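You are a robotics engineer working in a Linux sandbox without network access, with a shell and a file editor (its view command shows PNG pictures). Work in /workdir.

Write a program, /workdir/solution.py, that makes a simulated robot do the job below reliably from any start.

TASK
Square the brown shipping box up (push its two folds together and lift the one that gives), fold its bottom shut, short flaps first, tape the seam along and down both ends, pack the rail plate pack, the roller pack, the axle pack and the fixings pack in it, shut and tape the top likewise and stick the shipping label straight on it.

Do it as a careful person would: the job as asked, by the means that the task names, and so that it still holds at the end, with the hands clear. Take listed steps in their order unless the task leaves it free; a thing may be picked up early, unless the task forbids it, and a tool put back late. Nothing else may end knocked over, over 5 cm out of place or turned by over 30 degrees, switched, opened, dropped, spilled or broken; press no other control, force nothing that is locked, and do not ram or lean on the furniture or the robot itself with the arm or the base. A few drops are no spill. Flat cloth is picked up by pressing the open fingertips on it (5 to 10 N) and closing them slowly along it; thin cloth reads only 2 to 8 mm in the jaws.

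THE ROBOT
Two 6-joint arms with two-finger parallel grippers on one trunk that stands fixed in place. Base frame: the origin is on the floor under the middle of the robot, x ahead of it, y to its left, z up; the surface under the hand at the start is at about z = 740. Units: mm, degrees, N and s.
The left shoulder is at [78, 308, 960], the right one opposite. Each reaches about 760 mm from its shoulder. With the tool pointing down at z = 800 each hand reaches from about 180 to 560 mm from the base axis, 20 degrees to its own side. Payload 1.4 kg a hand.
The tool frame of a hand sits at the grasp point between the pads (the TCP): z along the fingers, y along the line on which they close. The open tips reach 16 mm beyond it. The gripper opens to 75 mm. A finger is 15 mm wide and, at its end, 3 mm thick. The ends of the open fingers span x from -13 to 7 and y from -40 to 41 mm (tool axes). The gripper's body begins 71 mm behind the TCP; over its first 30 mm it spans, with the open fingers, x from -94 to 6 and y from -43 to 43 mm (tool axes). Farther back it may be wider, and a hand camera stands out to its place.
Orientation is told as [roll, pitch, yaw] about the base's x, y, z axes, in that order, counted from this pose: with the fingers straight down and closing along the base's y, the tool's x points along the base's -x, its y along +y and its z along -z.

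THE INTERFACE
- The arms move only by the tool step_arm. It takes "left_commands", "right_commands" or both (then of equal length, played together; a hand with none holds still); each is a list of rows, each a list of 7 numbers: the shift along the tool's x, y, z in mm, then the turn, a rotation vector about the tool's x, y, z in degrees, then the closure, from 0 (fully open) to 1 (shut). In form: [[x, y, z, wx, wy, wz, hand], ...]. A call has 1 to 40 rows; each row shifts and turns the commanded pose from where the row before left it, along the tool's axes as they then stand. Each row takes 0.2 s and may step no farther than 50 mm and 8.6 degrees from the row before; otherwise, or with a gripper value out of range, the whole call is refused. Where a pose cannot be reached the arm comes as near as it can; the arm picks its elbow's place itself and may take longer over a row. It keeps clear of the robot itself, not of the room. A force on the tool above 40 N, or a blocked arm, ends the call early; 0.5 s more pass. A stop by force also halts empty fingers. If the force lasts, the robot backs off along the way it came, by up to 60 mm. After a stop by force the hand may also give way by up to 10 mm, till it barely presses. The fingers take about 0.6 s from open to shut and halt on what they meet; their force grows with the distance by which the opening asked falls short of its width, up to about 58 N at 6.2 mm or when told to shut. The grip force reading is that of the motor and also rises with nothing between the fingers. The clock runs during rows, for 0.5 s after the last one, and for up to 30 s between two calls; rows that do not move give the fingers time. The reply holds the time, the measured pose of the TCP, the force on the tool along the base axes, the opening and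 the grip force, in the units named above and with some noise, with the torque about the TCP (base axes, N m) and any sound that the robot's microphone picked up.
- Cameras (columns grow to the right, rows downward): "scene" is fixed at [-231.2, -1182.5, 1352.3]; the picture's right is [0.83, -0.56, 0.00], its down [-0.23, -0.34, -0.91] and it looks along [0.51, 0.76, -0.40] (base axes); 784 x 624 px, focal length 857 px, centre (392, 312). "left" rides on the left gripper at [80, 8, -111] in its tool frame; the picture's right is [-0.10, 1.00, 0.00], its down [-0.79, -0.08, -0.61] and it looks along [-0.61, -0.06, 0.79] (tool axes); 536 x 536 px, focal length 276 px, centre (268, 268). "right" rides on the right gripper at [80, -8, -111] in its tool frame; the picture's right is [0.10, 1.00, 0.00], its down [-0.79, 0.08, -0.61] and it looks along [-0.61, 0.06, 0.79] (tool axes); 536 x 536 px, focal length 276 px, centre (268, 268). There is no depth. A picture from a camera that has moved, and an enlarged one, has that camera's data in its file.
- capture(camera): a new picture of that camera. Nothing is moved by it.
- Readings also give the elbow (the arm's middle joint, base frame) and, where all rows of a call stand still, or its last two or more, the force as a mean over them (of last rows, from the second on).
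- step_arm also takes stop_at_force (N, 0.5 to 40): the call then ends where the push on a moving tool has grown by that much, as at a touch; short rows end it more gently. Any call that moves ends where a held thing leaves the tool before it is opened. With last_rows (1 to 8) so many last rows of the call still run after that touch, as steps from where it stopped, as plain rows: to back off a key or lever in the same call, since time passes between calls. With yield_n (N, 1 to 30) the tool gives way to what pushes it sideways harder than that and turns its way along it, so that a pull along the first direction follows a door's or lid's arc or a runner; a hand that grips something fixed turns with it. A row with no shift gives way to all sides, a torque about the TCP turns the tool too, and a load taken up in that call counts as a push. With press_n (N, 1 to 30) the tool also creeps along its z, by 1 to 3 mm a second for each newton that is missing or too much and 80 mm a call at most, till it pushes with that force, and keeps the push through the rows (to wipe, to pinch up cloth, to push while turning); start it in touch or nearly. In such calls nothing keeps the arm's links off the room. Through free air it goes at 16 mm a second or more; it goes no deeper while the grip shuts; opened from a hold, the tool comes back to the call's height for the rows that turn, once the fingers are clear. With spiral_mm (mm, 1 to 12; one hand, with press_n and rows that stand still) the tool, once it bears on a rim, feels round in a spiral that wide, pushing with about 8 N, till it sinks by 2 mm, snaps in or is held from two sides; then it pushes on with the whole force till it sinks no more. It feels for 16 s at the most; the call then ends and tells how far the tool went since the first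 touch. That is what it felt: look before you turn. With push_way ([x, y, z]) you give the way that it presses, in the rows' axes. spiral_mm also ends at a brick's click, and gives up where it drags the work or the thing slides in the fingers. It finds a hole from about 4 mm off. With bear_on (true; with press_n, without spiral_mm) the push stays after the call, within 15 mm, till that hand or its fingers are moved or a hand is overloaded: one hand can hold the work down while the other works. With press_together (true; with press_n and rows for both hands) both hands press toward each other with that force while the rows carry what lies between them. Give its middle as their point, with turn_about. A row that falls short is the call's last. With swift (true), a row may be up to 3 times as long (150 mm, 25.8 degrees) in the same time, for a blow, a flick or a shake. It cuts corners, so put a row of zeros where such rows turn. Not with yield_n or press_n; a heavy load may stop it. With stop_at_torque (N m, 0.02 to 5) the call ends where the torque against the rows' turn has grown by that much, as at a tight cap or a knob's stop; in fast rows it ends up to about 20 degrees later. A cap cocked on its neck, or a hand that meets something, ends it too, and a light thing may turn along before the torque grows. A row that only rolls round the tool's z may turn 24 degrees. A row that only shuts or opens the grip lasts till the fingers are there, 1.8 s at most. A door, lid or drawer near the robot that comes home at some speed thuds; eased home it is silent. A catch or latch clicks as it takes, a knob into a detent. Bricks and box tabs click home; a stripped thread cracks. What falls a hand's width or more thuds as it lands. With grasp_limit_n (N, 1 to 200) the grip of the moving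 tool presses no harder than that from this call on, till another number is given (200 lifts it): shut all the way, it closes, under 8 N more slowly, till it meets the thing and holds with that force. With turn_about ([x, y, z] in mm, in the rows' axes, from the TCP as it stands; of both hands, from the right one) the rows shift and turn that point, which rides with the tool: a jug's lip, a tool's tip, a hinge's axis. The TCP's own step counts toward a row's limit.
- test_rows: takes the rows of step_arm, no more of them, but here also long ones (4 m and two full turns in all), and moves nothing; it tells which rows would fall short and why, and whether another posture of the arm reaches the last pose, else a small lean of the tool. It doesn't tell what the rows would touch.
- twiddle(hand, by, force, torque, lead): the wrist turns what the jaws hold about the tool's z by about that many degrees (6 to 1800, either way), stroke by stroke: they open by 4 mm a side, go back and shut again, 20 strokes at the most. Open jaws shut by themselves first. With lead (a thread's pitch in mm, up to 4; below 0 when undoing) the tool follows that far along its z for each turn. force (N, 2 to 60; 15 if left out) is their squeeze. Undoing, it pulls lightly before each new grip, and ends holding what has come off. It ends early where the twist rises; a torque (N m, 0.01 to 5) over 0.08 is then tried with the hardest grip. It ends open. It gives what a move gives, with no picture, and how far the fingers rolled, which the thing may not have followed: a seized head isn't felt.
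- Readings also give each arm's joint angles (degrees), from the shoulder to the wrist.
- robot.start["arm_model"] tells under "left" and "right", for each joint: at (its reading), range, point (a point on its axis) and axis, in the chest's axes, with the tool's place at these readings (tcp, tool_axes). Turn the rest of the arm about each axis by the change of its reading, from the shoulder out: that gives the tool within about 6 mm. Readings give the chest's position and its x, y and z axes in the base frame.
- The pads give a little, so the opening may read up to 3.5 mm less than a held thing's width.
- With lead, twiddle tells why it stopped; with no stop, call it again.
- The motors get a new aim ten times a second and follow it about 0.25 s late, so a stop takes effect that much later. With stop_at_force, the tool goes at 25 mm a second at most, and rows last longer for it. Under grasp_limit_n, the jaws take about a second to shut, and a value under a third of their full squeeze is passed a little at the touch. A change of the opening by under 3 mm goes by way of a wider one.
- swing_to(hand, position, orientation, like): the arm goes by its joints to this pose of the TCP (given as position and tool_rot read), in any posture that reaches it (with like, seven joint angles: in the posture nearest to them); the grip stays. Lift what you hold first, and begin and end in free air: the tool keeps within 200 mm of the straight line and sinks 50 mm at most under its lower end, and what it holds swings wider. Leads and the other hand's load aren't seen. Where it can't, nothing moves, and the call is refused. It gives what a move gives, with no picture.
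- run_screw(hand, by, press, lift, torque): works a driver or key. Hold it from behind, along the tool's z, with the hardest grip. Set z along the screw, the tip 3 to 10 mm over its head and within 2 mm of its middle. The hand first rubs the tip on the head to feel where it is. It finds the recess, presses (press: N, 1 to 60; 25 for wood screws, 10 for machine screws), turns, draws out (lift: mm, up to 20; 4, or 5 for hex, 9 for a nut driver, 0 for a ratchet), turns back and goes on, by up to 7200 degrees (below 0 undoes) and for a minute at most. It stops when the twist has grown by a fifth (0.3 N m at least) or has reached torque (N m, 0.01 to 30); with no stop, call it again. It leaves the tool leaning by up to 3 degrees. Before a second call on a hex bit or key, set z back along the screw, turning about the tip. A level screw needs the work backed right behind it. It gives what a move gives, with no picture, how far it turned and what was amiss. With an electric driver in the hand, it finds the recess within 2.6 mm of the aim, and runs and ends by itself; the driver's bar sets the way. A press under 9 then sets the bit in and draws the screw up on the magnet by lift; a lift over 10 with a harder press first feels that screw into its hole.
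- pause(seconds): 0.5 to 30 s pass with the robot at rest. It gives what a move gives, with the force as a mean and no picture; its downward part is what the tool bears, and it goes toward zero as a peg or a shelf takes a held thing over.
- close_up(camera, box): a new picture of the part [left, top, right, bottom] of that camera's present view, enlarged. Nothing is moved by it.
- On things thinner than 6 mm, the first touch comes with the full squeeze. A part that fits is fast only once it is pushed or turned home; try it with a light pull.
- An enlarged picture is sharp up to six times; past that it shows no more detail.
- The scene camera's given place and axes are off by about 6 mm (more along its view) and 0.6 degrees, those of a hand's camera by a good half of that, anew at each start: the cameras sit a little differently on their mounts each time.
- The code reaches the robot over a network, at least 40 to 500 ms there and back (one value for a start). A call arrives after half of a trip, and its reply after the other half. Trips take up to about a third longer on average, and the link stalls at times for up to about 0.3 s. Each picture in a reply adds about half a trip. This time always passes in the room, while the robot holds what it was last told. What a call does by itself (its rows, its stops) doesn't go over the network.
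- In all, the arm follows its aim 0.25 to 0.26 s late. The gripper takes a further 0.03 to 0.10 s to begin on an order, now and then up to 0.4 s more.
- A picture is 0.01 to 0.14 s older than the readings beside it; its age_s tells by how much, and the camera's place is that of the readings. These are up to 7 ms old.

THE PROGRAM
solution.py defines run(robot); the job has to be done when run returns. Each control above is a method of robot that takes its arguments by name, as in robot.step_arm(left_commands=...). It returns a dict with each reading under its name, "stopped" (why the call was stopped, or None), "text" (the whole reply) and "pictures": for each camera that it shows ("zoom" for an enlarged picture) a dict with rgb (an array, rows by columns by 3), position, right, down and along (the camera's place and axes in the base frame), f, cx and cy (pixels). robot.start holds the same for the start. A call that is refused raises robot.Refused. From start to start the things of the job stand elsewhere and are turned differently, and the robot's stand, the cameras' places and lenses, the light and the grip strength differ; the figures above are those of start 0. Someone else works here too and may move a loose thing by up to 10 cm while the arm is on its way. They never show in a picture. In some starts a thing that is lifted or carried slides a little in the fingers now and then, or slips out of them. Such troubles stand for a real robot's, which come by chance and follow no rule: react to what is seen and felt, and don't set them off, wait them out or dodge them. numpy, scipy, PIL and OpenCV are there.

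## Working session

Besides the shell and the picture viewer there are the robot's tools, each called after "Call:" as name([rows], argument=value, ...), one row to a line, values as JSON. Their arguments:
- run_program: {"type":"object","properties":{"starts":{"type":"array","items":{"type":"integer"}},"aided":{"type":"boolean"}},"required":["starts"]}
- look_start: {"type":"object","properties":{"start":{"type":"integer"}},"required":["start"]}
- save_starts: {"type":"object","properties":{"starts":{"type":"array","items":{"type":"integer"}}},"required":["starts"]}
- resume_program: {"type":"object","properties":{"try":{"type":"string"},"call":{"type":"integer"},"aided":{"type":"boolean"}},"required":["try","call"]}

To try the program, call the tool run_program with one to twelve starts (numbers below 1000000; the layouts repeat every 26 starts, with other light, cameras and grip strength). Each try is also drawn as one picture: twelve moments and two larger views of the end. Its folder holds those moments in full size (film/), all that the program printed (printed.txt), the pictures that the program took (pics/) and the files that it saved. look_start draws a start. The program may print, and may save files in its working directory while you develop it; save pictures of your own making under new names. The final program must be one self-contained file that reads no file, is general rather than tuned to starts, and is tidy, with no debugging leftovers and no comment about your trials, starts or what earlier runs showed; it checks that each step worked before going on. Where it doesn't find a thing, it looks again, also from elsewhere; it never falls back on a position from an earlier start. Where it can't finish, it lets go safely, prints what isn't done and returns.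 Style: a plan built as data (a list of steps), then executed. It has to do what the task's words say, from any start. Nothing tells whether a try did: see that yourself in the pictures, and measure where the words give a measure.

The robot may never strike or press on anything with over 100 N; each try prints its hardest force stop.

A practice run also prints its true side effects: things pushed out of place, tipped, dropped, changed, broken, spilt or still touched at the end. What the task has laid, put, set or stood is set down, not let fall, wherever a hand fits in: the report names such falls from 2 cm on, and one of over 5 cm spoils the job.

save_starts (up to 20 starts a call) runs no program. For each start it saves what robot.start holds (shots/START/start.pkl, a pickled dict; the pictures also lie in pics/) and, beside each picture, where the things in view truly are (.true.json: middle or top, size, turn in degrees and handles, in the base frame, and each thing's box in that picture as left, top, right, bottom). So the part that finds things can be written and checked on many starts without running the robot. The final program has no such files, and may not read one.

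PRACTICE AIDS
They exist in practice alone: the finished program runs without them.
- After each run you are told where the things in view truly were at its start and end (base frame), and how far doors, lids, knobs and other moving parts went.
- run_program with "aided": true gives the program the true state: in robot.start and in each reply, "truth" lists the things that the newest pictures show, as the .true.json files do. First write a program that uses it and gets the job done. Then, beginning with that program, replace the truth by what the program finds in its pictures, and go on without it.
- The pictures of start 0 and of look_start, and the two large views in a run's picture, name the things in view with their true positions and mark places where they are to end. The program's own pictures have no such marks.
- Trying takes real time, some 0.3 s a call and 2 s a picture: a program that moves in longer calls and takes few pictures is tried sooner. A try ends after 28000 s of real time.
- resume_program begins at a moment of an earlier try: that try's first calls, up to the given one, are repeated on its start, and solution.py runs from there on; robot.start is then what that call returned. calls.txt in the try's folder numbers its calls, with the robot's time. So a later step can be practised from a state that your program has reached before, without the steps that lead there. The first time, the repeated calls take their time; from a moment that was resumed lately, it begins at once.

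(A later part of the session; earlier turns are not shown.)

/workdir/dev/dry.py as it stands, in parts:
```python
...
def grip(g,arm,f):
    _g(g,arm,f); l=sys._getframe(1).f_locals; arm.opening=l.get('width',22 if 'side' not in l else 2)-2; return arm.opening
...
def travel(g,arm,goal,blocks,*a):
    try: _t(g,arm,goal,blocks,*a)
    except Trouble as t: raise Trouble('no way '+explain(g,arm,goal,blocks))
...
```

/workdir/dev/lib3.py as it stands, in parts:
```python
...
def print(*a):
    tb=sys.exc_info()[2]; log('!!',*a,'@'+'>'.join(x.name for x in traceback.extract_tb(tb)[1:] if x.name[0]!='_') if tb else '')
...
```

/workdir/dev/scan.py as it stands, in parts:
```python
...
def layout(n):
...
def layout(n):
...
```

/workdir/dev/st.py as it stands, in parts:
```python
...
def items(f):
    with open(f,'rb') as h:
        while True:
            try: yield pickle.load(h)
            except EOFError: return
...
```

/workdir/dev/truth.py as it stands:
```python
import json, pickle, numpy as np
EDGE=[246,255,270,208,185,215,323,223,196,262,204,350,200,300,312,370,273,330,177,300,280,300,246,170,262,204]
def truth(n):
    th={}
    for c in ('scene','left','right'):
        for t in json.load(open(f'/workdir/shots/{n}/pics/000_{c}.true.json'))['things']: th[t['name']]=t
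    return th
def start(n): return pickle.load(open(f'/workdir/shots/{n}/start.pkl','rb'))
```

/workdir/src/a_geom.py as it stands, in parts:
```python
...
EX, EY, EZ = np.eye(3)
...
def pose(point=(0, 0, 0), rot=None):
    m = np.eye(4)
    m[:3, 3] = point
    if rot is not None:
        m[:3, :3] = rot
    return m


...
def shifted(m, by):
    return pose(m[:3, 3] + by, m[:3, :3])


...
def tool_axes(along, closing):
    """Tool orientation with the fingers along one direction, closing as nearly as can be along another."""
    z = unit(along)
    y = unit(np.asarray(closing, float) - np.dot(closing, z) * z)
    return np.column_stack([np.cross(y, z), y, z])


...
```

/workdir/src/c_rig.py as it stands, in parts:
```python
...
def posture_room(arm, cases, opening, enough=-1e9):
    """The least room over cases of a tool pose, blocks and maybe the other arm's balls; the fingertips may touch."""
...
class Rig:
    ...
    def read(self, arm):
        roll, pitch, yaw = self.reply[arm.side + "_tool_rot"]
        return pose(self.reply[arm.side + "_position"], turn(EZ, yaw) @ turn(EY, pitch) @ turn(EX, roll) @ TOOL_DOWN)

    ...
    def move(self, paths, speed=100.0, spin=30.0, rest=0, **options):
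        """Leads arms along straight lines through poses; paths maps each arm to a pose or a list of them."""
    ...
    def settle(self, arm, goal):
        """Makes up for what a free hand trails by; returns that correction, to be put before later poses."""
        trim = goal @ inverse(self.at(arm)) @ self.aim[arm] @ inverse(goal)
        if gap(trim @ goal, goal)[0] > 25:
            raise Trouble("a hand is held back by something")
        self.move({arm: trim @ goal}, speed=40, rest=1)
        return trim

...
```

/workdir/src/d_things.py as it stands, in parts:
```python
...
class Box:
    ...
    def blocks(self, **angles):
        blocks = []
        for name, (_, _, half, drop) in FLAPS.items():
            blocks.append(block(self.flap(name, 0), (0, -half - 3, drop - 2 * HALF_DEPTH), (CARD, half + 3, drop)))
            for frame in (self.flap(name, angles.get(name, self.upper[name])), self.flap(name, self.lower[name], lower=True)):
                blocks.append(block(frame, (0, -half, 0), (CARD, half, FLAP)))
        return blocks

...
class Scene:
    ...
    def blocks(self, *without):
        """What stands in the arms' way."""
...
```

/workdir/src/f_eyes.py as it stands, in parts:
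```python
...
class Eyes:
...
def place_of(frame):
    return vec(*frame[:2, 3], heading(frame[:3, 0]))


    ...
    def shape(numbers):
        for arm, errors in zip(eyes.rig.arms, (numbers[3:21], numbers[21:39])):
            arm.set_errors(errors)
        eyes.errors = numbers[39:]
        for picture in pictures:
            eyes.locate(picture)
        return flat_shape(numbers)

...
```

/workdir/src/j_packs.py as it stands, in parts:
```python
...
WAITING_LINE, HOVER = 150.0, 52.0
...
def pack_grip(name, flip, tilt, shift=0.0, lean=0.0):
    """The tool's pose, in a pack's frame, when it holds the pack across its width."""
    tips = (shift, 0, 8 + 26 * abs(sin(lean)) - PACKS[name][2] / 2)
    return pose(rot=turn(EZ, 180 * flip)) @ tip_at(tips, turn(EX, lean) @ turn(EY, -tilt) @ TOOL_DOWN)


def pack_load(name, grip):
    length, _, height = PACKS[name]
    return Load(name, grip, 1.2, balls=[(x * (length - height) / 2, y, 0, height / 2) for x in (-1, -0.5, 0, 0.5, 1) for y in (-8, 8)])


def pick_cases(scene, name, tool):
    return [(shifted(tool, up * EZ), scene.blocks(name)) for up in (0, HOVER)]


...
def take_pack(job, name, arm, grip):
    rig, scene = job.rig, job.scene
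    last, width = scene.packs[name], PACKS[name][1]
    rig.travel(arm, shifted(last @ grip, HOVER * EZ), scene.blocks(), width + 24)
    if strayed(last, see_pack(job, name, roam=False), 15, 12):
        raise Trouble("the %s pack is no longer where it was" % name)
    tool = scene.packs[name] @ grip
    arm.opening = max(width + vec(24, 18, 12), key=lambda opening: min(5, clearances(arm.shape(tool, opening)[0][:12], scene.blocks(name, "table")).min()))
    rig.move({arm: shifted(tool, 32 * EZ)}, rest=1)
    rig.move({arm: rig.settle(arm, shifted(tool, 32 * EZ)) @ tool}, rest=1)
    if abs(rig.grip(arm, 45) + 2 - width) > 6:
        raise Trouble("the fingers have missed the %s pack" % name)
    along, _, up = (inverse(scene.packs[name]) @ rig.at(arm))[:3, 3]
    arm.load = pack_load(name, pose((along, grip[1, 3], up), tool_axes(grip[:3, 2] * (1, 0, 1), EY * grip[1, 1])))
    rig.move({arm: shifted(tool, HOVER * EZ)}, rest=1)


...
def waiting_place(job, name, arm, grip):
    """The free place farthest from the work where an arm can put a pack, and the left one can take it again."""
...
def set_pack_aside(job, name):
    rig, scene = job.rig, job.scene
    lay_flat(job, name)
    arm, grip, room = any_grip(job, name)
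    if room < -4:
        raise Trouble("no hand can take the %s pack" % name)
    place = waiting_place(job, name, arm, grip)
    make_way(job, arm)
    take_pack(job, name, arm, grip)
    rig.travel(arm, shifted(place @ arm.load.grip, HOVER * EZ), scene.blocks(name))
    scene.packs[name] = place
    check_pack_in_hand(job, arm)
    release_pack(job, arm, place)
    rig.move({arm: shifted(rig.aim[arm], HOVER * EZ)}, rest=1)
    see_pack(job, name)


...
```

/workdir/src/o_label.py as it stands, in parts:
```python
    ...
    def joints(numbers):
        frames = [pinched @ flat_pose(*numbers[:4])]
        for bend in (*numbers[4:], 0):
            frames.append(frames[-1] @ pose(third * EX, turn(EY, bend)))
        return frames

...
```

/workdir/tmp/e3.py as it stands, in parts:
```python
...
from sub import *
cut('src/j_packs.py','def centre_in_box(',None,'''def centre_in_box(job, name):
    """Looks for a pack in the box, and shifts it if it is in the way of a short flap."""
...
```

```bash
cd /workdir && cat src/z_plan.py; cat dev/dry.py; ps aux | grep dry; cat tmp/d1.txt
```

```text
# ---------------------------------------------------------------- the plan

def put_gun_back(job):
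    """Slides the gun to where it lay, or as near to that as the hand reaches."""
    scene = job.scene
    inward, middle = unit(level(ARM_BASE["right"] - scene.gun_home[:3, 3])), pose((-130, 48, 0))
    changes = sorted(itertools.product((0, 10, 20, 30), range(-20, 21, 5)), key=lambda change: norm(vec(*change) * (1, 2)))
    places = (shifted(scene.gun_home, shift * inward) @ middle @ pose(rot=turn(EZ, angle)) @ inverse(middle) for shift, angle in changes)
    goal = next((place for place in places if sliding_grip(job, scene.gun, place)[1] > 2), scene.gun_home)
    if strayed(scene.gun, goal, 20, 8):
        slide_gun(job, goal)
    if strayed(scene.gun @ middle, scene.gun_home @ middle, 45, 26):
        raise Trouble("the tape gun is not back in its place")


def hands_clear(job):
    for arm in job.rig.arms:
        job.rig.travel(arm, lookout(arm), UNSEEN if job.scene.feeder is None else job.scene.blocks())


def let_go(job):
    """Stops pressing, sets down what the hands hold and takes them clear."""
    rig, scene = job.rig, job.scene
    rig.move({arm: rig.at(arm) for arm in rig.arms}, rest=2)
    for arm in rig.arms:
        if arm.load.weight and rig.width(arm) < 12:
            arm.load = Load()
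        if arm.load.name == "gun":
            lay_gun_down(job)
        elif arm.load.name in scene.packs:
            rig.travel(arm, shifted(scene.packs[arm.load.name] @ arm.load.grip, HOVER * EZ), scene.blocks(arm.load.name))
            release_pack(job, arm, scene.packs[arm.load.name])
        elif rig.squeeze[arm]:
            arm.load = Load()
            rig.jaws(arm, min(75, rig.width(arm) + 25))
    hands_clear(job)


def look_again(job):
    scene = job.scene
    if scene.gun_home is not None:
        pictures = [job.eyes.shoot(arm) for arm in (None, *job.rig.arms)]
        scene.doubts += [scene.box.folded(*fold) for fold in FOLDS if not scene.box.lying]
        see_box(job, pictures)
        job.manages(see_gun, pictures)
        for name in list(scene.packs):
            seen = job.manages(see_pack, name, pictures)
            if scene.box.turns == 3 and (not seen or np.all(np.abs(inverse(scene.box.frame) @ scene.packs[name])[:2, 3] < (HALF_LENGTH, HALF_WIDTH))):
                del scene.packs[name]  # it is looked for in the box later
        if not scene.box.lying and strayed(scene.box_home, scene.box.frame, 45, 10):
            job.manages(carry_box, scene.box_home)


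def closing(end):
    return [("fold the %s's short flaps" % end, fold_short_flaps), ("turn the box for shutting its %s" % end, set_box_askew),
            ("fold the %s's long flaps" % end, fold_long_flaps), ("tape the %s" % end, tape_seam)]


def packing(name):
    return [("put the %s pack in" % name, put_in_box, name), ("see that the %s pack lies right" % name, centre_in_box, name)]


PLAN = [("find the things", survey),
        ("move the packs out of the way", clear_work_place),
        ("square the box up", square_box),
        ("stand the box bottom up", turn_box, 1),
        *closing("bottom"),
        ("turn the box over", turn_box, 3),
        *[step for name in STACKS for step in packing(name)],
        *closing("top"),
        ("stick the label on", stick_label),
        ("see that the label is straight", check_label),
        ("put the tape gun back", put_gun_back),
        ("take the hands clear", hands_clear)]
ATTEMPTS = 6


class Job:
    def __init__(self, robot):
        self.rig, self.scene = Rig(robot), Scene()
        self.eyes = Eyes(self.rig)

    def manages(self, action, *arguments):
        try:
            action(self, *arguments)
        except (Trouble, self.rig.robot.Refused) as trouble:
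            print("Trouble:", trouble)
            return False
        return True

    def gets_through(self, action, *arguments):
        """Tries a step several times, letting go and looking again in between."""
        for _ in range(ATTEMPTS):
            if self.manages(action, *arguments):
                return True
            if not (self.manages(let_go) or self.manages(let_go)) or not self.manages(look_again):
                break
        return False


def run(robot):
    job = Job(robot)
    for number, (_, *step) in enumerate(PLAN):
        if not job.gets_through(*step):
            print("Not done:", "; ".join(text for text, *_ in PLAN[number:]))
            return
    print("The box is packed, taped and labelled.")
# kinematic dry run of the whole plan with perfect sight: python3 dev/dry.py LAYOUT...
exec(open('/workdir/dev/scan.py').read())
import traceback,os
_p=Arm.pressing; NOTES=[]
def pressing(a,tool,*x,**k):
    T=_p(a,tool,*x,**k); v=a.shape(T)[1]
    if v<0: NOTES.append(('press-'+a.side[0],round(v),sys._getframe(1).f_code.co_name))
    return tool
Arm.pressing=pressing; Arm.against_load=lambda a,t,g:t
_b=best_posture
def best_posture(*a,**k):
    Arm.pressing=_p
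    try: return _b(*a,**k)
    finally: Arm.pressing=pressing
def choose(arm,*a,**k):
    p,r=best_posture(arm,*a,**k)
    if r<2: NOTES.append(('choose-'+arm.side[0],round(r),sys._getframe(1).f_code.co_name))
    return p
class Mock:
    class Refused(Exception): pass
    def __init__(s):
        s.r=dict(text='',stopped=None,time=0.); s.A={k:Arm(k) for k in SIDES}; s.T={k:s.A[k].read_pose(lookout(s.A[k])) for k in SIDES}; s.job=None
        for k in SIDES: s.r.update({k+'_width':0,k+'_finger_force':0,k+'_wrist_force':[0,0,0]})
    def step_arm(s,left_commands=None,right_commands=None,**kw):
        g=s.job.rig; f=sys._getframe(2); tag=f.f_code.co_name+':%d'%f.f_lineno*0
        while f.f_code.co_name in('travel','settle','jaws','grip','roll'): f=f.f_back
        tag=f.f_code.co_name
        for i in range(len(left_commands or right_commands)):
            s.r['time']+=.2
            for k,rows in (('left',left_commands),('right',right_commands)):
                if rows: r=rows[i]; s.T[k]=s.T[k]@small_pose(r[:6]); s.r[k+'_width']=75*(1-r[6])
            if i%2: continue
            sh={A.side:A.shape(A.true_pose(s.T[A.side])) for A in g.arms}
            bl=s.job.scene.blocks(*[A.load.name for A in g.arms],'label','box' if tag in('carry_box','square_box','bend','push_long_flap','squeeze') else '')
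            for k,v in (('reach-l',sh['left'][1]),('reach-r',sh['right'][1]),('arms',between(sh['left'][0][:ARM_COUNT],sh['right'][0])),*[('hit-'+k[0],clearances(sh[k][0][FINGER_COUNT:ARM_COUNT],bl).min()) for k in SIDES],
                        *[('load-'+k[0],clearances(sh[k][0],s.job.scene.fixtures()).min()) for k in SIDES]):
                if v<0: NOTES.append((k,round(v),tag))
        s.r['time']+=.7
        return s.pause(0)
    def pause(s,seconds):
        s.r['time']+=seconds
        for k in SIDES:
            s.r[k+'_position']=list(s.T[k][:3,3]); s.r[k+'_tool_rot']=list(Rotation.from_matrix(s.T[k][:3,:3]@TOOL_DOWN).as_euler('xyz',degrees=True))
        return dict(s.r)
see_pack=lambda job,name,*a,**k:job.scene.packs[name]
see_gun=lambda job,*a,**k:job.scene.gun
PLAN=[s for s in PLAN if s[1] not in(centre_in_box,check_label)]
_d=draw_gun_nearer
def draw_gun_nearer(job): _d(job); job.scene.gun=job.scene.gun@pose((-80,50,0),turn(EZ,-22))@pose((80,-50,0))
check_pack_in_hand=check_gun_in_hand=check_label=lambda *a:None
see_box=lambda job,*a,**k:job.scene.box
seek=lambda job,*a,**k:job.scene.feeder
taped=fit_on_table=lambda *a,**k:True
views=lambda *a:[[]]
_fs=fold_short_flaps
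def _both(job): spread_long_flaps(job); _fs(job)
PLAN=[(s[0],_both) if s[1] is _fs and "top" in s[0] else s for s in PLAN]
label_in_fingers=lambda job: job.rig.at(job.rig.left)@inverse(job.rig.left.load.grip)@pose(114*EX)
_g=Rig.grip
def grip(g,arm,f):
    _g(g,arm,f); l=sys._getframe(1).f_locals; arm.opening=l.get('width',22 if 'side' not in l else 2)-2; return arm.opening
Rig.grip=grip
_r=Stroke.roll
def roll(s,*st,**k):
    p=_r(s,*st,**k)
    return p-(10*(p[2]>s.scene.box.top+8 and p[0]>130),0,5*(p[0]<-145))
Stroke.roll=roll
_s=open('/workdir/dev/lib3.py').read(); exec(_s[_s.index('def explain'):_s.index("@hook(Rig,'travel')")]); I=lambda v: ','.join('%d' % round(x) for x in v)
_t=Rig.travel
def travel(g,arm,goal,blocks,*a):
    try: _t(g,arm,goal,blocks,*a)
    except Trouble as t: raise Trouble('no way '+explain(g,arm,goal,blocks))
Rig.travel=travel
def dry_job(n):
    m=Mock(); job=m.job=NS(rig=Rig(m),scene=layout(n).scene,eyes=NS(shoot=lambda *a:0,look=lambda *a:0)); return job
def dry_step(job,text,f,*a):
    NOTES.clear(); t=time.time(); t0=job.rig.reply['time']; err=''
    try: f(job,*a)
    except Trouble as e: err='TROUBLE %s @%s'%(e,[x.name for x in traceback.extract_tb(e.__traceback__)][-3:])
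    w={}
    for k,v,tag in NOTES: w[k+'@'+tag]=min(v,w.get(k+'@'+tag,99))
    return w,err,job.rig.reply['time']-t0,time.time()-t
if __name__=='__main__' and 'dry' in sys.argv[0]:
  for n in map(int,sys.argv[1:]):
    job=dry_job(n); T=time.time(); places=[]
    for text,*step in PLAN[1:]:
        w,err,st,ct=dry_step(job,text,*step); b=tuple(int(v) for v in place_of(job.scene.box.frame).round())
        if b not in places[-1:]: places.append(b)
        if w or err or os.environ.get('V'): print(' ',n,text[:24],w,err,*(['%d+%ds'%(st,ct)] if os.environ.get('V') else []))
        if err: break
    print(n,'sim %d cpu %d'%(job.rig.reply['time'],time.time()-T),*places,flush=True)
agent    12699  0.0  0.0   4320  2608 ?        S    00:48   0:00 grep dry
  12 square the box up {'hit-l@square_box': -2, 'load-l@square_box': -2} 
  12 put the roller pack in {'choose-l@plan_lowering': 2} 
12 sim 854 cpu 97 (458, -368, -84) (450, -286, -84) (350, -40, -84) (395, -135, -57) (350, -40, -84) (380, -150, -57)
(made-up scene)
18 sim 829 cpu 56 (345, -250, -90) (345, -198, -90) (350, -20, -92) (380, -150, -57) (350, -20, -92) (380, -150, -57)
```

```bash
cd /workdir && cat dev/why.py dev/scan.py; cat > tmp/l23.py <<'E'
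exec(open('/workdir/dev/scan.py').read())
job=layout(23); sc=job.scene; name='axle'; frame=sc.packs[name]; print(place_of(frame), place_of(sc.box.frame), place_of(sc.board),place_of(sc.feeder),{k:place_of(v).round() for k,v in sc.packs.items()})
arm=job.rig.right
for flip in (0,1):
  for tilt in (0,15,30,40,48):
    for lean in (-12,12):
        tool=frame@pack_grip(name,flip,tilt,0,lean)
        out=[]
        for up in (0,32,52):
            b,sp=arm.shape(shifted(tool,up*EZ),60); out.append((round(sp,1),round(posture_room(arm,[(shifted(tool,up*EZ),sc.blocks(name))],60),1)))
        print(flip,tilt,lean,out,arm.joints(tool).round())
E
python3 tmp/l23.py
```

```text
exec(open('/workdir/dev/scan.py').read())
def why(arm,cases,opening):
    out=[]
    for i,(tool,blocks,*others) in enumerate(cases):
        balls,spare=arm.shape(tool,opening); room=clearances(balls,blocks); w=room.copy(); w[:4]=99; w[4:8]=4*w[4:8]+40; w[8:FINGER_COUNT]=2*w[8:FINGER_COUNT]+18; k=int(w[:ARM_COUNT].argmin())
        b=min(blocks,key=lambda b:clearances(balls[k:k+1],[b])[0]) if blocks else None
        o=[round(between(balls,x)-10) for x in others]
        if min(2*spare,w[k],*o)<12: out.append('  case%d spare %d q=%s ball%d %d vs %s %s'%(i,2*spare,arm.joints(tool).round(),k,w[k],b and (b[0][:3,3].round(),b[1].round()),o))
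    print('\n'.join(out))
_bp=best_posture
def best_posture(arm,cases,spans,opening=0.0,tries=100):
    p,r=_bp(arm,cases,spans,opening,tries)
    if r<LIMIT[0]: print(arm.side,round(r),p.round()); why(arm,list(cases(*p)),opening)
    return p,r
LIMIT=[4]
import sys,glob,time; sys.path.insert(0,'/workdir/dev')
exec(''.join(open(f).read() for f in sorted(glob.glob('/workdir/src/*.py'))))
from truth import *
np.set_printoptions(precision=1,suppress=True,linewidth=170)
from types import SimpleNamespace as NS
def fake():
    l,r=Arm('left'),Arm('right'); return NS(rig=NS(arms=(l,r),left=l,right=r),scene=Scene())
def layout(n):
    j=fake(); t=truth(n); s=j.scene; s.left_edge=392
    if 'brown shipping box' in t: b=t['brown shipping box']; s.flat=flat_pose(*b['centre'][:2],740,b['yaw'])
    else: b=t['brown shipping box inside']; s.flat=flat_pose(*b['top'][:2],740,b['yaw'])@pose((0,45,0))
    b=t['shipping label']; s.feeder=flat_pose(*b['centre'][:2],740,b['yaw']+90)
    s.packs={k:flat_pose(*t[k+' pack']['centre'],t[k+' pack']['yaw']) for k in PACKS}
    lo=min([apply(s.flat,[(u,-136,0) for u in(-120,290)])[:,0].min()]+[apply(F,CUBE*PACKS[k]/2)[:,0].min() for k,F in s.packs.items()]); s.front_edge=lo-10
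    s.board=flat_pose(apply(s.flat,[(u,136,0) for u in(-120,290)])[:,0].max()+40,apply(s.flat,(85,0,0))[1]+60,740,-3)
    s.gun=flat_pose(*(apply(s.flat,(290,0,0))[:2]+(190,-170)),769,5)
    s.box=tube(s.flat,0); s.gun_home=s.gun; s.board[0,3]=max(s.board[0,3],*[F[0,3]+75 for F in s.packs.values() if F[1,3]<-30],0)
    s.board[1,3]=min(s.board[1,3],s.feeder[1,3]-290) if s.feeder[0,3]+90>s.board[0,3] else s.board[1,3]
    return j
_layout=layout
def layout(n):
    import pickle
    from st import items
    def unplain(o):
        if isinstance(o,tuple):
            if o[0]=='np': return np.array(o[1]) if o[1]!=[] else np.zeros((0,4))
            x=object.__new__(globals()[o[0]]); x.__dict__.update(unplain(o[1])); return x
        if isinstance(o,dict): return {k:unplain(v) for k,v in o.items()}
        return [unplain(v) for v in o] if isinstance(o,list) else o
    for f in sorted(glob.glob('/workdir/runs/*/state.pkl'))[::-1]:
        if int(f.split('start')[1].split('/')[0])%26==n and int(f.split('/')[3][:3])>=57:
            for st in items(f):
                s=unplain(st[2])
                if s.gun_home is not None:
                    if st[0]>140: break
                    j=fake(); j.scene.__dict__.update(s.__dict__); return j
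    print('(made-up scene)'); return _layout(n)
(made-up scene)
[ 635. -212.  -79.] [ 381.  -338.9  -83. ] [ 710.  -278.9   -3. ] [521.   4.   3.] {'rail plate': array([459., 122.,   1.]), 'roller': array([395., -57.,  72.]), 'axle': array([ 635., -212.,  -79.]), 'fixings': array([374., 208., 175.])}
0 0 -12 [(-53.6, -107.3), (-55.2, -110.4), (-56.6, -113.1)] [ 5. 87. 14. 92. -1. 84.]
0 0 12 [(-0.9, -1.7), (-2.7, -5.4), (-4.4, -8.7)] [ 4. 81. 25. 64.  2. 83.]
0 15 -12 [(-52.5, -104.9), (-54.1, -108.3), (-55.6, -111.2)] [  9.  86.  14.  92. -15.  88.]
0 15 12 [(1.7, 3.3), (-0.4, -0.7), (-2.1, -4.2)] [  9.  76.  33.  59. -14.  88.]
0 30 -12 [(-52.9, -105.7), (-54.3, -108.6), (-55.6, -111.3)] [ 14.  87.  14.  93. -29.  93.]
0 30 12 [(-0.6, -1.2), (-2.4, -4.8), (-4.0, -8.0)] [ 14.  81.  26.  65. -30.  94.]
0 40 -12 [(-54.2, -108.3), (-55.3, -110.6), (-56.4, -112.8)] [ 17.  88.  14.  95. -38.  97.]
0 40 12 [(-5.0, np.float64(-10.1)), (-6.4, -12.8), (-7.8, -15.5)] [ 17.  87.  14.  73. -41.  98.]
0 48 -12 [(-56.0, -112.0), (-56.7, -113.4), (-57.6, -115.2)] [ 19.  89.  14.  97. -46. 101.]
0 48 12 [(-10.3, -20.7), (-11.3, -22.7), (-12.4, -24.9)] [ 20.  89.  14.  76. -49. 103.]
1 0 -12 [(1.0, 2.1), (-0.8, -1.7), (-2.5, -5.0)] [ 13.  77.  31.  60.  -0. -88.]
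1 0 12 [(-52.1, -104.1), (-53.6, -107.2), (-55.0, -110.0)] [ 13.  87.  14.  92.   1. -88.]
1 15 -12 [(0.6, 1.2), (-1.4, -2.9), (-3.2, -6.4)] [  8.  78.  30.  62.  16. -93.]
1 15 12 [(-53.4, -106.7), (-55.0, -110.1), (-56.5, -113.0)] [  8.  86.  14.  93.  15. -93.]
1 30 -12 [(-4.7, -9.5), (-6.5, -13.0), (-8.1, -16.2)] [  3.  86.  14.  73.  31. -99.]
1 30 12 [(-56.3, -112.6), (-57.7, -115.4), (-59.0, -118.0)] [  4.  87.  14.  95.  28. -98.]
1 40 -12 [(-11.2, -22.4), (-12.6, -25.2), (-13.9, -27.9)] [  -0.   87.   14.   77.   41. -105.]
1 40 12 [(-59.3, -118.5), (-60.3, -120.7), (-61.4, -122.8)] [   1.   88.   14.   98.   37. -102.]
1 48 -12 [(-18.2, -36.5), (-19.2, -38.4), (-20.3, -40.6)] [  -2.   89.   14.   81.   49. -110.]
1 48 12 [(-62.4, -124.7), (-63.0, -126.1), (-63.9, -127.8)] [  -1.   90.   14.  101.   44. -106.]
```

```bash
cd /workdir && cat src/k_square.py src/l_carry.py src/m_flaps.py
```

```text
# ---------------------------------------------------------------- squaring the box up

TIP_CORNERS = np.array([(x, y, 0) for x in (-7, 7) for y in (-3, 3)], float)
WEDGE = vec(-45, 0, -23)  # the hollow of the fingers' sloping edge
UPRIGHT, OVERBENT = 97, 135


def touching(point, normal, axes):
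    """The pose in which the shut fingertips touch a surface at a point."""
    return tip_at(point + normal * np.max(TIP_CORNERS @ axes.T @ -normal), axes)


def rising_fold(angle):
    """Where the right fold is, in the flat box's frame, when the short walls stand at an angle."""
    return vec(HALF_LENGTH + 2 * HALF_WIDTH * cos(angle) + CARD * sin(angle), 0, CARD + (2 * HALF_WIDTH + 2) * sin(angle))


def backing_pose(flat, angle, away, up, lean_y, roll):
    """The left fingertips stand on the table behind the left fold, and lean back as the wall rises."""
    axes = pointing(ramp(angle, (25, 70), (30, 45)), lean_y, roll)
    return flat @ touching(vec(FLAT_ENDS[0] - 5 - away, 0, up), EZ, axes)


def lifting_pose(flat, angle, hook, away, up, lean_x, lean_y, late_x, late_y):
    """The right fingers carry the fold on their flat side (hook 0), roll round (1) and take it in their hollow (2).

    Also tells with which of their points they touch it."""
    rolled, depth = min(hook, 1), ramp(angle, (20, 60), (CARD, 24))
    axes = pointing(lean_x + rolled * (late_x - lean_x), lean_y + rolled * (late_y - lean_y), 90 * rolled)
    beside = vec(-1 - 28 * sin(90 * rolled), (2 + 0.3 * depth) * cos(90 * rolled), TIP[2] - depth)
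    contact = beside + (hook - rolled) * (WEDGE - beside)
    return flat @ tip_at(rising_fold(angle) + (away, 0, up + (1 - rolled) * 7 * abs(sin(lean_y))), axes, contact), contact


def plan_squaring(job, start):
    """How the hands are to lean, how far from the middle of the folds they take hold,
    and where the box must be shoved so that it clears the other things when it leans over."""
    left, right = job.rig.arms
    blocks, flat, things = job.scene.blocks("box"), job.scene.box.base, job.scene.blocks("box", "table")
    for shove in range(0, 121, 15):
        shoved = flat @ pose(shove * EX)
        if all(clearances(speckle(panel), things).min() > 10 for angle in (UPRIGHT, 115, OVERBENT) for panel in tube(shoved, angle).blocks()[:3]):
            break
    for aside in (0, -16, -32):
        backs, lifts = ([((frame @ pose(aside * EY), angle, *stage, 0), blocks + tube(frame, angle).blocks()) for frame, angle, *stage in stages] for stages in (
            [(flat, UPRIGHT, 0), (flat, start, 15), (shoved, UPRIGHT, 0)],
            [(flat, start, 0, 14), (flat, 55, 0, 0), (flat, UPRIGHT, 0, 0), (flat, UPRIGHT, 2, 0), (shoved, OVERBENT, 2, 0), (shoved, 85, 2, 15)]))
        backing, left_room = best_posture(left, lambda *lean: [(backing_pose(*stage, *lean), near) for stage, near in backs], [(-10, 10, 35), (-8, 0, 8)])
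        lifting, right_room = best_posture(right, lambda *lean: [(right.unwound(lifting_pose(*stage, *lean)[0]), near) for stage, near in lifts],
                                           [(-4, 0, 4), (-10, 12, 35), (-22, 0, 15), (-15, 0, 15)])
        yield min(left_room, right_room), backing, lifting, pose(aside * EY), shove
        if min(left_room, right_room) > 6:
            return


def square_box(job):
    """Pushes the two folds together, lifts the right one, and holds the walls past square until their creases have set."""
    rig, scene = job.rig, job.scene
    left, right = rig.arms
    clear_work_place(job)
    flat, start = scene.box.base, min(88 - scene.box.skew, 85)
    room, back_lean, lift_lean, aside, shove = max(plan_squaring(job, start), key=lambda plan: plan[0])
    if room < -8:
        raise Trouble("there is no room to square the box up")

    def backing(angle, away=0, up=0):
        return backing_pose(flat @ aside, angle, away, up, *back_lean)

    def lifting(angle, hook=0, push=0, down=0, away=0, up=0):
        tool, contact = lifting_pose(flat @ aside, angle, hook, away - ramp(push, (10, 20), (0, 20)), up, *lift_lean)
        return right.pressing(right.unwound(tool), -push * flat[:3, 0] - down * EZ, contact)

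    def squeeze(*stages):
        rig.move({left: [left.pressing(backing(angle), 0.8 * push * flat[:3, 0] - ramp(push, (3, 12), (3, 8)) * EZ)
                         for angle, _, push, _ in stages], right: [lifting(*stage) for stage in stages]}, speed=80, spin=40, rest=1)

    def raise_to(angles):
        squeeze(*[(angle, 0, ramp(angle, (8, 15, 30, 50, 70), (20, 16, 10, 6.5, 4.5)), 0) for angle in angles if angle > start])
        if abs((rig.tip(right) - apply(lifting(angles[-1]), TIP)) @ flat[:3, 0]) > 22:
            raise Trouble("the fold has not risen with the fingers")

    rig.travel(left, backing(start, 15 + start / 3, 50), scene.blocks(), 0)
    rig.travel(right, lifting(start, away=14, up=60), scene.blocks(), 0)
    flat = expect_box(job).base
    scene.doubts = [tube(flat, angle) for angle in (0, 20, 45, 70, 90)]
    rig.move({left: [backing(start, 12, 4), backing(start, 0, 2)], right: [lifting(start, away=14), lifting(start, away=6, up=-1)]}, speed=60)
    if start < 8:
        squeeze((0, 0, 0, 1), (0, 0, 12, 1.5), (8, 0, 16, 0), (8, 0, 20, 0))
    if start < 45:
        raise_to(range(10, 51, 5))
    raise_to((*range(55, 95, 5), UPRIGHT))
    squeeze(*[(UPRIGHT, hook, 4, 0) for hook in (0.25, 0.5, 0.75, 1)])
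    right.opening = 55
    squeeze((UPRIGHT, 1, 4, 0), (UPRIGHT, 2, 4, 2))
    if shove:
        rig.move({left: left.pressing(backing(UPRIGHT, 2, 10), 4 * flat[:3, 0])})
        flat = flat @ pose(shove * EX)
        rig.move({left: left.pressing(backing(UPRIGHT, 2, 10), 5 * flat[:3, 0]), right: lifting(UPRIGHT, 2, 4, 2)}, speed=60)
    scene.box = tube(flat, 88)
    rig.move({right: [lifting(UPRIGHT + 5, 2, 4.5, 3), lifting(UPRIGHT + 5, 2, 4, 6)]}, rest=1)
    rig.move({left: [backing(UPRIGHT, 2, 5), backing(UPRIGHT, 34, 55)], right: [rig.aim[right], lifting(110, 2, 3.5, 6.5)]})
    rig.travel(left, lookout(left), scene.blocks("box") + tube(flat, 112).blocks())
    rig.move({right: [lifting(angle, 2, ramp(angle, (110, OVERBENT), (3.5, 1.5)), 6.5) for angle in range(110, OVERBENT + 1, 5)]}, speed=60, rest=1)
    rig.wait(20)
    rig.move({right: [lifting(angle, 2) for angle in range(OVERBENT, 84, -5)] + [lifting(80, 2, away=15), lifting(80, 2, away=30, up=50)]}, speed=80, rest=1)
    if abs(see_box(job).skew) > 8:
        raise Trouble("the box does not stay square")


# ---------------------------------------------------------------- carrying and turning the box
# The box hangs between the shut left fingertips, a pivot, and the open right ones, which turn it.

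CLAMP_FORCE, CLAMP_POINT, TUMBLE_HEIGHTS = 8.0, vec(6, 0, 16), vec(190, 215, 240)


def pivot_pose(axle, away, lean_x, lean_y, roll):
    return axle @ touching(-(END_WALL + away) * EX, -EX, pointing(lean_x, lean_y, roll))


def fork_pose(axle, away, cone, sweep):
    across = vec(0, cos(sweep), -sin(sweep))
    along, side = across * sin(cone) - EX * cos(cone), -across * cos(cone) - EX * sin(cone)
    return axle @ tip_at((END_WALL + away) * EX, np.column_stack([side, np.cross(along, side), along]), CLAMP_POINT)


def carry_stages(scene, box, goal, tumble):
    """The stages of a move of the box, as frames on its axle with its turn, and the room that the box has on its way."""
    toward_top = 26 * EY * (box.turns > 1)  # the hands have more room so, when the box stands on its bottom
    first, last = (state.frame @ pose(state.height * EZ + turn(EX, -90 * state.turns) @ toward_top) for state in (box, box.moved(goal, tumble)))
    hull, things = moved_balls(inverse(first) @ box.middle, box.hull()), scene.blocks("box", "table")
    for lifted in TABLE + TUMBLE_HEIGHTS - norm(toward_top) if tumble else first[2, 3] + vec(22 if box.turns < 3 else 4, 100):
        high = [shifted(axle, (lifted - axle[2, 3]) * EZ) for axle in (first, last)]
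        stages = [(first, 0.0), *((blend(*high, share), 90 * share * tumble) for share in np.linspace(0, 1, 7)), (last, 90.0 * tumble)]
        rooms = [min(clearances(moved_balls(axle @ pose(rot=turn(EX, lag - turned)), hull), things).min() for lag in (0, 7.5)[:1 + (0 < i < 8) * tumble])
                 for i, (axle, turned) in enumerate(stages)]
        if min(rooms) > min(10, rooms[0] - 3, rooms[-1] - 3) or box.turns == 3:
            break
    return stages, min(rooms[-1], min(rooms[1:]) + max(0, 15 - rooms[0]))


def plan_carry(job, box, goal, tumble):
    """The stages of a move of the box, the hands' poses for them, and the room left."""
    left, right = job.rig.arms
    after, blocks = box.moved(goal, tumble), job.scene.blocks("box")
    stages, box_room = carry_stages(job.scene, box, goal, tumble)
    checks = [(stages[i], away, blocks + state.blocks()) for i, state in ((0, box), (-1, after)) for away in (0, 40)]
    checks += [(stages[i], 0, blocks) for i in (1, 4, 7)]

    def fork_cases(cone, sweep):
        for (axle, turned), away, near in checks:
            tool = fork_pose(axle, away, cone, sweep + turned)
            yield tool, near
            if near is blocks:
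                yield right.pressing(tool, -CLAMP_FORCE * axle[:3, 0]), []

    pivot, left_room = best_posture(left, lambda *lean: [(pivot_pose(axle, away, *lean), near) for (axle, _), away, near in checks],
                                    [(38, 50, 62), (-25, 15, 45), (-50, 0, 50)], tries=40)
    sweeps = (65, 80, 110) if box.turns == 3 else (-15, 60 - 40 * tumble, 110)
    (cone, sweep), right_room = best_posture(right, fork_cases, [(22, 32, 42 if tumble else 82), sweeps], 75, tries=40)

    def hands(stage, away=0.0, force=0.0):
        axle, turned = stage
        return {left: left.pressing(pivot_pose(axle, away, *pivot), force * axle[:3, 0]),
                right: right.pressing(fork_pose(axle, away, cone, sweep + turned), -force * axle[:3, 0], CLAMP_POINT)}

    return stages, hands, min(left_room, right_room, box_room)


def together(moments):
    """Turns a list of poses by arm into lists of poses by arm."""
    return {arm: [moment[arm] for moment in moments] for arm in moments[0]}


def carry_box(job, goal, tumble=False):
    rig, scene, box = job.rig, job.scene, job.scene.box
    stages, hands, room = plan_carry(job, box, goal, tumble)
    if room < -6:
        raise Trouble("there is no room to move the box")
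    for arm, tool in hands(stages[0], 40).items():
        rig.travel(arm, tool, scene.blocks(), 75 * (arm is rig.right))
    box, scene.box_home = expect_box(job), goal
    stages = carry_stages(scene, box, goal, tumble)[0]
    rig.move(together([hands(stages[0]), hands(stages[0], 0, CLAMP_FORCE)]), speed=60, rest=1)
    scene.doubts = [box, box.moved(goal, tumble)]
    rig.move(together([hands(stage, 0, CLAMP_FORCE) for stage in stages[1:-1]]), speed=90, spin=22)
    axle, turned = stages[-1]
    rig.move(hands((shifted(axle, -2 * EZ), turned), 0, CLAMP_FORCE), speed=60, rest=1)
    rig.move(together([hands(stages[-1]), hands(stages[-1], 40)]), speed=60, rest=1)
    scene.box, scene.doubts = box.moved(goal, tumble), [box.moved(goal)] * tumble
    if see_box(job).turns != box.turns + tumble or strayed(goal, scene.box.frame, 35, 12):
        raise Trouble("the box has not arrived")


def box_places(scene, usual, shifts, skews):
    """Places for the box round a usual one, the best first; it may overhang the table's edge a little."""
    places = [(max(usual[0], scene.front_edge + 85) + dx, usual[1] + dy, usual[2] + skew) for dx, dy, skew in itertools.product(range(-60, 31, 15), shifts, skews)]
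    places = [place for place in places if place[0] >= scene.front_edge + 40]
    places.sort(key=lambda place: norm((vec(*place) - usual) * (1, 1, 4)) + 2 * max(0, scene.front_edge + 85 - place[0]))
    return [flat_pose(x, y, TABLE, yaw) for x, y, yaw in places]


def first_with_room(places, *measures):
    """The first place that has ample room by all measures, the cheapest of which comes first, or else the one with most."""
    best, most, ample = None, -8.0, 14.0
    for place in places:
        room = 99.0
        for measure in measures:
            if room > most + 2:
                room, ample = min(room, measure(place)), ample - (measure is measures[-1])
        if room > most + 2:
            best, most = place, room
        if most > ample:
            break
    if best is None:
        raise Trouble("there is no place with room for this")
    return best


def turn_box(job, turns):
    """Rolls the box away from the robot, a quarter turn at a time, to where the hands can reach into it."""
    scene = job.scene
    while scene.box.turns < turns:
        box, places = scene.box, box_places(scene, (365, -20, -92), range(-140, 61, 20), (0, -8, 8))
        goal = first_with_room(places, lambda place: 490 - norm(place[:2, 3] - ARM_BASE["left"][:2]) if box.turns == 2 else 99,
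                               lambda place: carry_stages(scene, box.moved(place), place, True)[1],
                               lambda place: plan_carry(job, box.moved(place), place, True)[2])
        if plan_carry(job, box, goal, True)[2] < 4:
            start = first_with_room(places, lambda place: carry_stages(scene, box, place, False)[1],
                                    lambda place: plan_carry(job, box.moved(place), goal, True)[2])
            if strayed(box.frame, start, 12, 5):
                carry_box(job, start)
        carry_box(job, goal, True)


# ---------------------------------------------------------------- folding the flaps

FINGER_EDGES = [(vec(x, 3 * side, 16), vec(slope_x, slope_y * side, -1))
                for x, slope_x, slope_y in ((7, 0, 0.32), (-8, -0.6, 0.2)) for side in (1, -1)]
# Two leans and a roll, as a long flap begins to fold and as it ends; with other rolls its edge would catch in the fingers' hollow.
LONG_POSTURES = {"far": [(15, 39, 55), (-15, -4, 25), (-70, -42, -15), (20, 34, 50), (0, 11, 30), (-35, -12, 15)],
                 "near": [(-10, 10, 35), (10, 28, 45), (-115, -75, -48), (15, 25, 45), (20, 35, 45), (-10, 20, 50)]}


def divider(box, at=0.0, above=0.0):
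    """An imagined wall across the top of the box that keeps two hands apart."""
    return block(box.frame, (at - 3, -200, box.top + above), (at + 3, 200, box.top + 200))


def on_flap(rig, box, arm, name):
    """How far a flap is folded, to judge by the fingertips on it, and how far they are from its crease."""
    out, _, up = apply(inverse(box.flap(name, 0)), rig.tip(arm))
    return heading((up, -out)) + heading((math.hypot(out, up), 7)), math.hypot(out, up)


def spread_long_flaps(job):
    """Bends both long flaps outward, against each other, so that the short ones can pass between them."""
    rig, box = job.rig, job.scene.box

    def inside(arm, out, up, force, *lean):
        tool = box.frame @ tip_at((18 * arm.outward, -out * arm.outward, box.top + up), pointing(*arm.outward * vec(*lean)))
        return arm.pressing(tool, -force * arm.outward * box.frame[:3, 1])

    blocks, leans = job.scene.blocks("box") + box.blocks(far=-15, near=-15) + [divider(box)], {}
    for arm in rig.arms:
        leans[arm] = choose(arm, lambda *lean: [(inside(arm, *stage, 0, *lean), blocks) for stage in ((52, 105), (52, 62), (100, 58))], [(-50, -35, -20), (-20, 0, 10), (60, 88, 110)])
        rig.travel(arm, inside(arm, 52, 105, 0, *leans[arm]), job.scene.blocks(), 0)
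    for stages in ([(52, 62, 0), (82, 62, 0), (100, 58, 3.5)], [(70, 62, 0), (60, 110, 0)]):
        rig.move({arm: [inside(arm, *stage, *leans[arm]) for stage in stages] for arm in rig.arms}, speed=60, rest=6)


def short_flap_pose(box, arm, angle, away, early, late, lean_y, roll, aside):
    flap = box.flap(arm.side, angle)
    axes = box.frame[:3, :3] @ pointing(-arm.outward * ramp(angle, (0, 120), (early, late)), lean_y, roll * arm.outward)
    return touching(apply(flap, (CARD + away, aside, ramp(angle, (0, 60, 140), (58, 62, 70)))), flap[:3, 0], axes)


def fold_short_flaps(job):
    """Bends both short flaps deep into the box, against each other, so that they come to rest level."""
    rig, box = job.rig, job.scene.box
    blocks, postures = job.scene.blocks("box") + [divider(box)], {}
    for arm in rig.arms:
        checks = [(angle, away, blocks + box.blocks(**{arm.side: angle})) for angle, away in ((140, 0), (90, 0), (0, 0), (0, 35))]
        postures[arm] = choose(arm, lambda *posture: [(short_flap_pose(box, arm, angle, away, *posture), near) for angle, away, near in checks],
                               [(30, 40, 55), (18, 26, 36), (-8, 5, 20), (45, 85, 100), (-25, 0, 25)])
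        rig.travel(arm, short_flap_pose(box, arm, 0, 35, *postures[arm]), job.scene.blocks(), 0)
    box = expect_box(job)

    def bend(stages):
        rig.move({arm: [arm.pressing(short_flap_pose(box, arm, angle, away, *postures[arm]), -force * box.flap(arm.side, angle)[:3, 0])
                        for angle, away, force in stages] for arm in rig.arms}, rest=1)

    def reached():
        return min(on_flap(rig, box, arm, arm.side)[0] for arm in rig.arms)

    bend([(angle, 0, angle * 0.06) for angle in range(0, 41, 10)])
    if reached() < 15:
        bend([(0, 0, 0), (0, 35, 0)])
        spread_long_flaps(job)
        raise Trouble("a short flap is held back")
    bend([(angle, 0, ramp(angle, (90, 110), (2.4, 3.5))) for angle in range(50, 141, 10)])
    bend([(140, 0, 6)])
    rig.wait(12)
    deepest = reached()
    bend([(120, 0, 0), (100, 0, 0), (80, 0, 0), (60, 0, 0), (40, 40, 0)])
    box.upper.update(left=SHORT_REST, right=SHORT_REST)
    box.skew = 0.0
    see_box(job)
    if deepest < 120:
        raise Trouble("a short flap has not gone down far enough")


def long_flap_pose(box, arm, name, angle, away, depth, along, *posture):
    """The pose in which the side of the fingers bears on a long flap's edge, and the way in which they push it."""
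    early, late = np.reshape(posture, (2, 3))
    lean_x, lean_y, roll = early + ramp(angle, (15, 90), (0, 1)) * (late - early * (1, 1, 0))
    axes = box.frame[:3, :3] @ pointing(-arm.outward * lean_x, lean_y, roll)
    wall, flap = box.flap(name, 0)[:3, :3], box.flap(name, angle)
    slope = max(angle, *(heading((wall.T @ axes @ way)[::-2] * (1, -1)) for _, way in FINGER_EDGES))
    normal = wall @ vec(cos(slope), 0, sin(slope))
    corner = min((corner for corner, _ in FINGER_EDGES), key=lambda corner: normal @ axes @ corner)
    edge = apply(flap, (CARD, 0, FLAP)) + along * box.frame[:3, 0]
    return tip_at(edge + wall @ vec(sin(slope), 0, -cos(slope)) * depth + away * normal, axes, corner), -normal


def plan_long_flap(job, arm, name, along, *others):
    box, blocks = job.scene.box, job.scene.blocks("box")
    checks = [(angle, away, depth, blocks + box.blocks(**{name: angle}) + [divider(box, -60 * arm.outward, 90)] * (angle > 80))
              for angle, away, depth in ((0, 0, 20), (90, 0, 20), (0, 25, 20), (15, 0, 36), (50, 0, 20))]

    def cases(*posture):
        for angle, away, depth, near in checks:
            tool, push = long_flap_pose(box, arm, name, angle, away, depth, along, *posture)
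            too_steep = max(0.0, -push[2] - sin(32)) if angle == 0 else 0.0
            yield shifted(tool, -EZ * (200 * too_steep + 20 * (too_steep > 0))), near, *others

    posture = choose(arm, cases, LONG_POSTURES[name], tries=200)
    return lambda angle, away=0, depth=20: long_flap_pose(job.scene.box, arm, name, angle, away, depth, along, *posture)


def push_long_flap(job, arm, name, way, brace):
    """Folds a long flap with no more force than it takes; brace gives the other hand's pose for the force to be met.

    Tells how far from the flap's edge the fingertips end up."""
    rig, box = job.rig, job.scene.box
    other, force, angle = rig.other(arm), 3.5, ramp(box.upper[name], (10, 50), (0, 40))
    depth = 20 + angle / 6
    rig.move({arm: [way(angle, 15, depth)[0], way(angle, 0, depth)[0]], other: brace(np.zeros(3))}, speed=70, rest=1)
    frame, anchor = box.frame, rig.tip(other)
    for _ in range(20):
        push = way(min(angle + 6, 90))[1] * force
        rig.move({arm: arm.pressing(way(min(angle + 12, 92), 0, depth)[0], push), other: brace(-level(push))}, speed=70, rest=1)
        box.frame = shifted(frame, frame[:3, 1] * (frame[:3, 1] @ (rig.tip(other) - anchor)))
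        before, (angle, radius) = angle, on_flap(rig, box, arm, name)
        force = min(16.0 if angle - before < 22 else 4.5, max(2.5, force + ramp(angle - before, (2, 10, 14, 22), (1.8, 0, 0, -1.8))))
        if radius > FLAP or angle > 105:
            break
        if angle > 86:
            box.upper[name] = 90.0
            return FLAP - radius
    rig.move({arm: [rig.at(arm), shifted(rig.at(arm), (TABLE + box.top + FLAP + 10 - rig.tip(arm)[2]) * EZ)], other: brace(np.zeros(3))})
    raise Trouble("the %s flap does not fold" % name)


def fold_long_flaps(job):
    """The left hand folds the far flap while the right backs the box, then holds it down while the right folds the near one."""
    rig, scene, box = job.rig, job.scene, job.scene.box
    left, right = rig.arms
    blocks = scene.blocks()
    far = plan_long_flap(job, left, "far", -20)
    swept = np.vstack([left.shape(far(angle)[0], 0)[0] for angle in (0, 50, 90)])
    wall = box.flap("near", 0)

    def backing(away, *lean):
        return touching(apply(wall, (CARD + away, -20, -14)), wall[:3, 0], box.frame[:3, :3] @ pointing(*lean))

    lean = choose(right, lambda *lean: [(backing(away, *lean), blocks, swept) for away in (0, 30)], [(-50, -15, 10), (40, 52, 65), (-90, 0, 90)])
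    box.upper["far"] = 90.0
    near = plan_long_flap(job, right, "near", 15, left.shape(far(90)[0], 0)[0])
    box.upper["far"] = 0.0
    rig.travel(right, backing(30, *lean), blocks, 0)
    rig.travel(left, far(0, 25)[0], blocks, 0)
    box = expect_box(job)
    for last in (False, True):
        depth = push_long_flap(job, left, "far", far, lambda force: right.pressing(backing(0, *lean), force))
        if depth > 18 or last:  # nearer to the seam the fingers would be in the other flap's way
            break
        rig.move({left: [far(angle, away, depth)[0] for angle, away in ((80, 0), (65, 0), (50, 0), (40, 15))]})
    down = far(90, 0, depth)[0]
    rig.move({left: left.pressing(down, -18 * EZ), right: backing(25, *lean)})
    rig.travel(right, near(0, 24)[0], scene.blocks())
    holds = {left: (far, depth), right: (near, push_long_flap(job, right, "near", near, lambda force: left.pressing(down, 1.2 * force - 18 * EZ)))}
    rig.move({arm: arm.pressing(way(90, 0, depth)[0], -600 / (FLAP - depth) * EZ) for arm, (way, depth) in holds.items()})
    rig.wait(15)
    rig.move({arm: [way(angle, away, depth)[0] for angle, away in ((70, 0), (50, 0), (45, 30))] for arm, (way, depth) in holds.items()}, rest=2)
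    box.upper.update(far=LONG_REST, near=LONG_REST)
    box = see_box(job)
    if min(box.upper["far"], box.upper["near"]) < 40:
        raise Trouble("a long flap springs back too far")
```

```bash
cd /workdir && cat dev/sub.py; python3 - <<'E'
import sys; sys.path.insert(0,'dev')
from sub import *
f='src/j_packs.py'
s=open(f).read()
s=s.replace('''def pick_cases(scene, name, tool):
    return [(shifted(tool, up * EZ), scene.blocks(name)) for up in (0, HOVER)]
''','''def squared(grip):
    """What becomes of a leaning grip when the jaws have turned the pack square to them."""
    return pose(grip[:3, 3], tool_axes(grip[:3, 2] * (1, 0, 1), EY * grip[1, 1]))


def above(tool, up=HOVER):
    """A pose from which the fingers come down to another without straying along the line on which they close."""
    return shifted(tool, up * (EZ - tool[2, 1] * tool[:3, 1]))


def pick_cases(scene, name, tool):
    return [(each, scene.blocks(name)) for each in (tool, above(tool))]
''')
s=s.replace("rig.travel(arm, shifted(last @ grip, HOVER * EZ), scene.blocks(), width + 24)","rig.travel(arm, above(last @ grip), scene.blocks(), width + 24)")
s=s.replace('''    rig.move({arm: shifted(tool, 32 * EZ)}, rest=1)
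    rig.move({arm: rig.settle(arm, shifted(tool, 32 * EZ)) @ tool}, rest=1)''','''    rig.move({arm: above(tool, 32)}, rest=1)
    rig.move({arm: rig.settle(arm, above(tool, 32)) @ tool}, rest=1)''')
s=s.replace('''pack_load(name, pose((along, grip[1, 3], up), tool_axes(grip[:3, 2] * (1, 0, 1), EY * grip[1, 1])))
    rig.move({arm: shifted(tool, HOVER * EZ)}, rest=1)''','''pack_load(name, squared(pose((along, grip[1, 3], up), grip[:3, :3])))
    rig.move({arm: above(tool)}, rest=1)''')
s=s.replace("place = waiting_place(job, name, arm, grip)","place = waiting_place(job, name, arm, squared(grip))")
s=s.replace("rig.travel(arm, shifted(place @ arm.load.grip, HOVER * EZ), scene.blocks(name))","rig.travel(arm, above(place @ arm.load.grip), scene.blocks(name))")
s=s.replace("rig.move({arm: shifted(rig.aim[arm], HOVER * EZ)}, rest=1)\n    see_pack","rig.move({arm: above(rig.aim[arm])}, rest=1)\n    see_pack")
open(f,'w').write(s)
f='src/z_plan.py'
s=open(f).read()
s=s.replace("shifted(scene.packs[arm.load.name] @ arm.load.grip, HOVER * EZ)","above(scene.packs[arm.load.name] @ arm.load.grip)")
open(f,'w').write(s)
E
grep -n "above" src/*.py | head -30; cat tmp/d1.txt; (V=1 timeout 400 python3 dev/dry.py 23 > tmp/d2.txt 2>&1 &)
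```

```text
def sub(f,*pairs):
    f='/workdir/'+f; s=open(f).read()
    for a,b in pairs:
        assert a in s,(f,a); s=s.replace(a,b)
    open(f,'w').write(s)
def cut(f,a,b,new):
    """replace from marker a up to (not including) marker b (None = end)"""
    f='/workdir/'+f; s=open(f).read(); i=s.index(a); j=len(s) if b is None else s.index(b,i+1)
    open(f,'w').write(s[:i]+new+s[j:])
src/e_sight.py:80:    """The mean of what the pictures show on a level above the table, as a map; not a number where none shows anything."""
src/h_look.py:3:# Joint angles. Those of the survey differ enough to show up the errors of all joints; the lookouts are high above everything.
src/j_packs.py:25:def above(tool, up=HOVER):
src/j_packs.py:31:    return [(each, scene.blocks(name)) for each in (tool, above(tool))]
src/j_packs.py:48:    rig.travel(arm, above(last @ grip), scene.blocks(), width + 24)
src/j_packs.py:53:    rig.move({arm: above(tool, 32)}, rest=1)
src/j_packs.py:54:    rig.move({arm: rig.settle(arm, above(tool, 32)) @ tool}, rest=1)
src/j_packs.py:59:    rig.move({arm: above(tool)}, rest=1)
src/j_packs.py:147:    rig.travel(arm, above(place @ arm.load.grip), scene.blocks(name))
src/j_packs.py:151:    rig.move({arm: above(rig.aim[arm])}, rest=1)
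src/j_packs.py:171:    """The grip with which the left hand can reach a pack's place in the box, and the pack's poses on its way there from above (1)."""
src/m_flaps.py:10:def divider(box, at=0.0, above=0.0):
src/m_flaps.py:12:    return block(box.frame, (at - 3, -200, box.top + above), (at + 3, 200, box.top + 200))
src/o_label.py:8:    """The fingers, one above the other, point along x and dip by an angle; the manner tells which is on top and how they are swung aside."""
src/z_plan.py:31:            rig.travel(arm, above(scene.packs[arm.load.name] @ arm.load.grip), scene.blocks(arm.load.name))
  12 square the box up {'hit-l@square_box': -2, 'load-l@square_box': -2} 
  12 put the roller pack in {'choose-l@plan_lowering': 2} 
12 sim 854 cpu 97 (458, -368, -84) (450, -286, -84) (350, -40, -84) (395, -135, -57) (350, -40, -84) (380, -150, -57)
(made-up scene)
18 sim 829 cpu 56 (345, -250, -90) (345, -198, -90) (350, -20, -92) (380, -150, -57) (350, -20, -92) (380, -150, -57)
```

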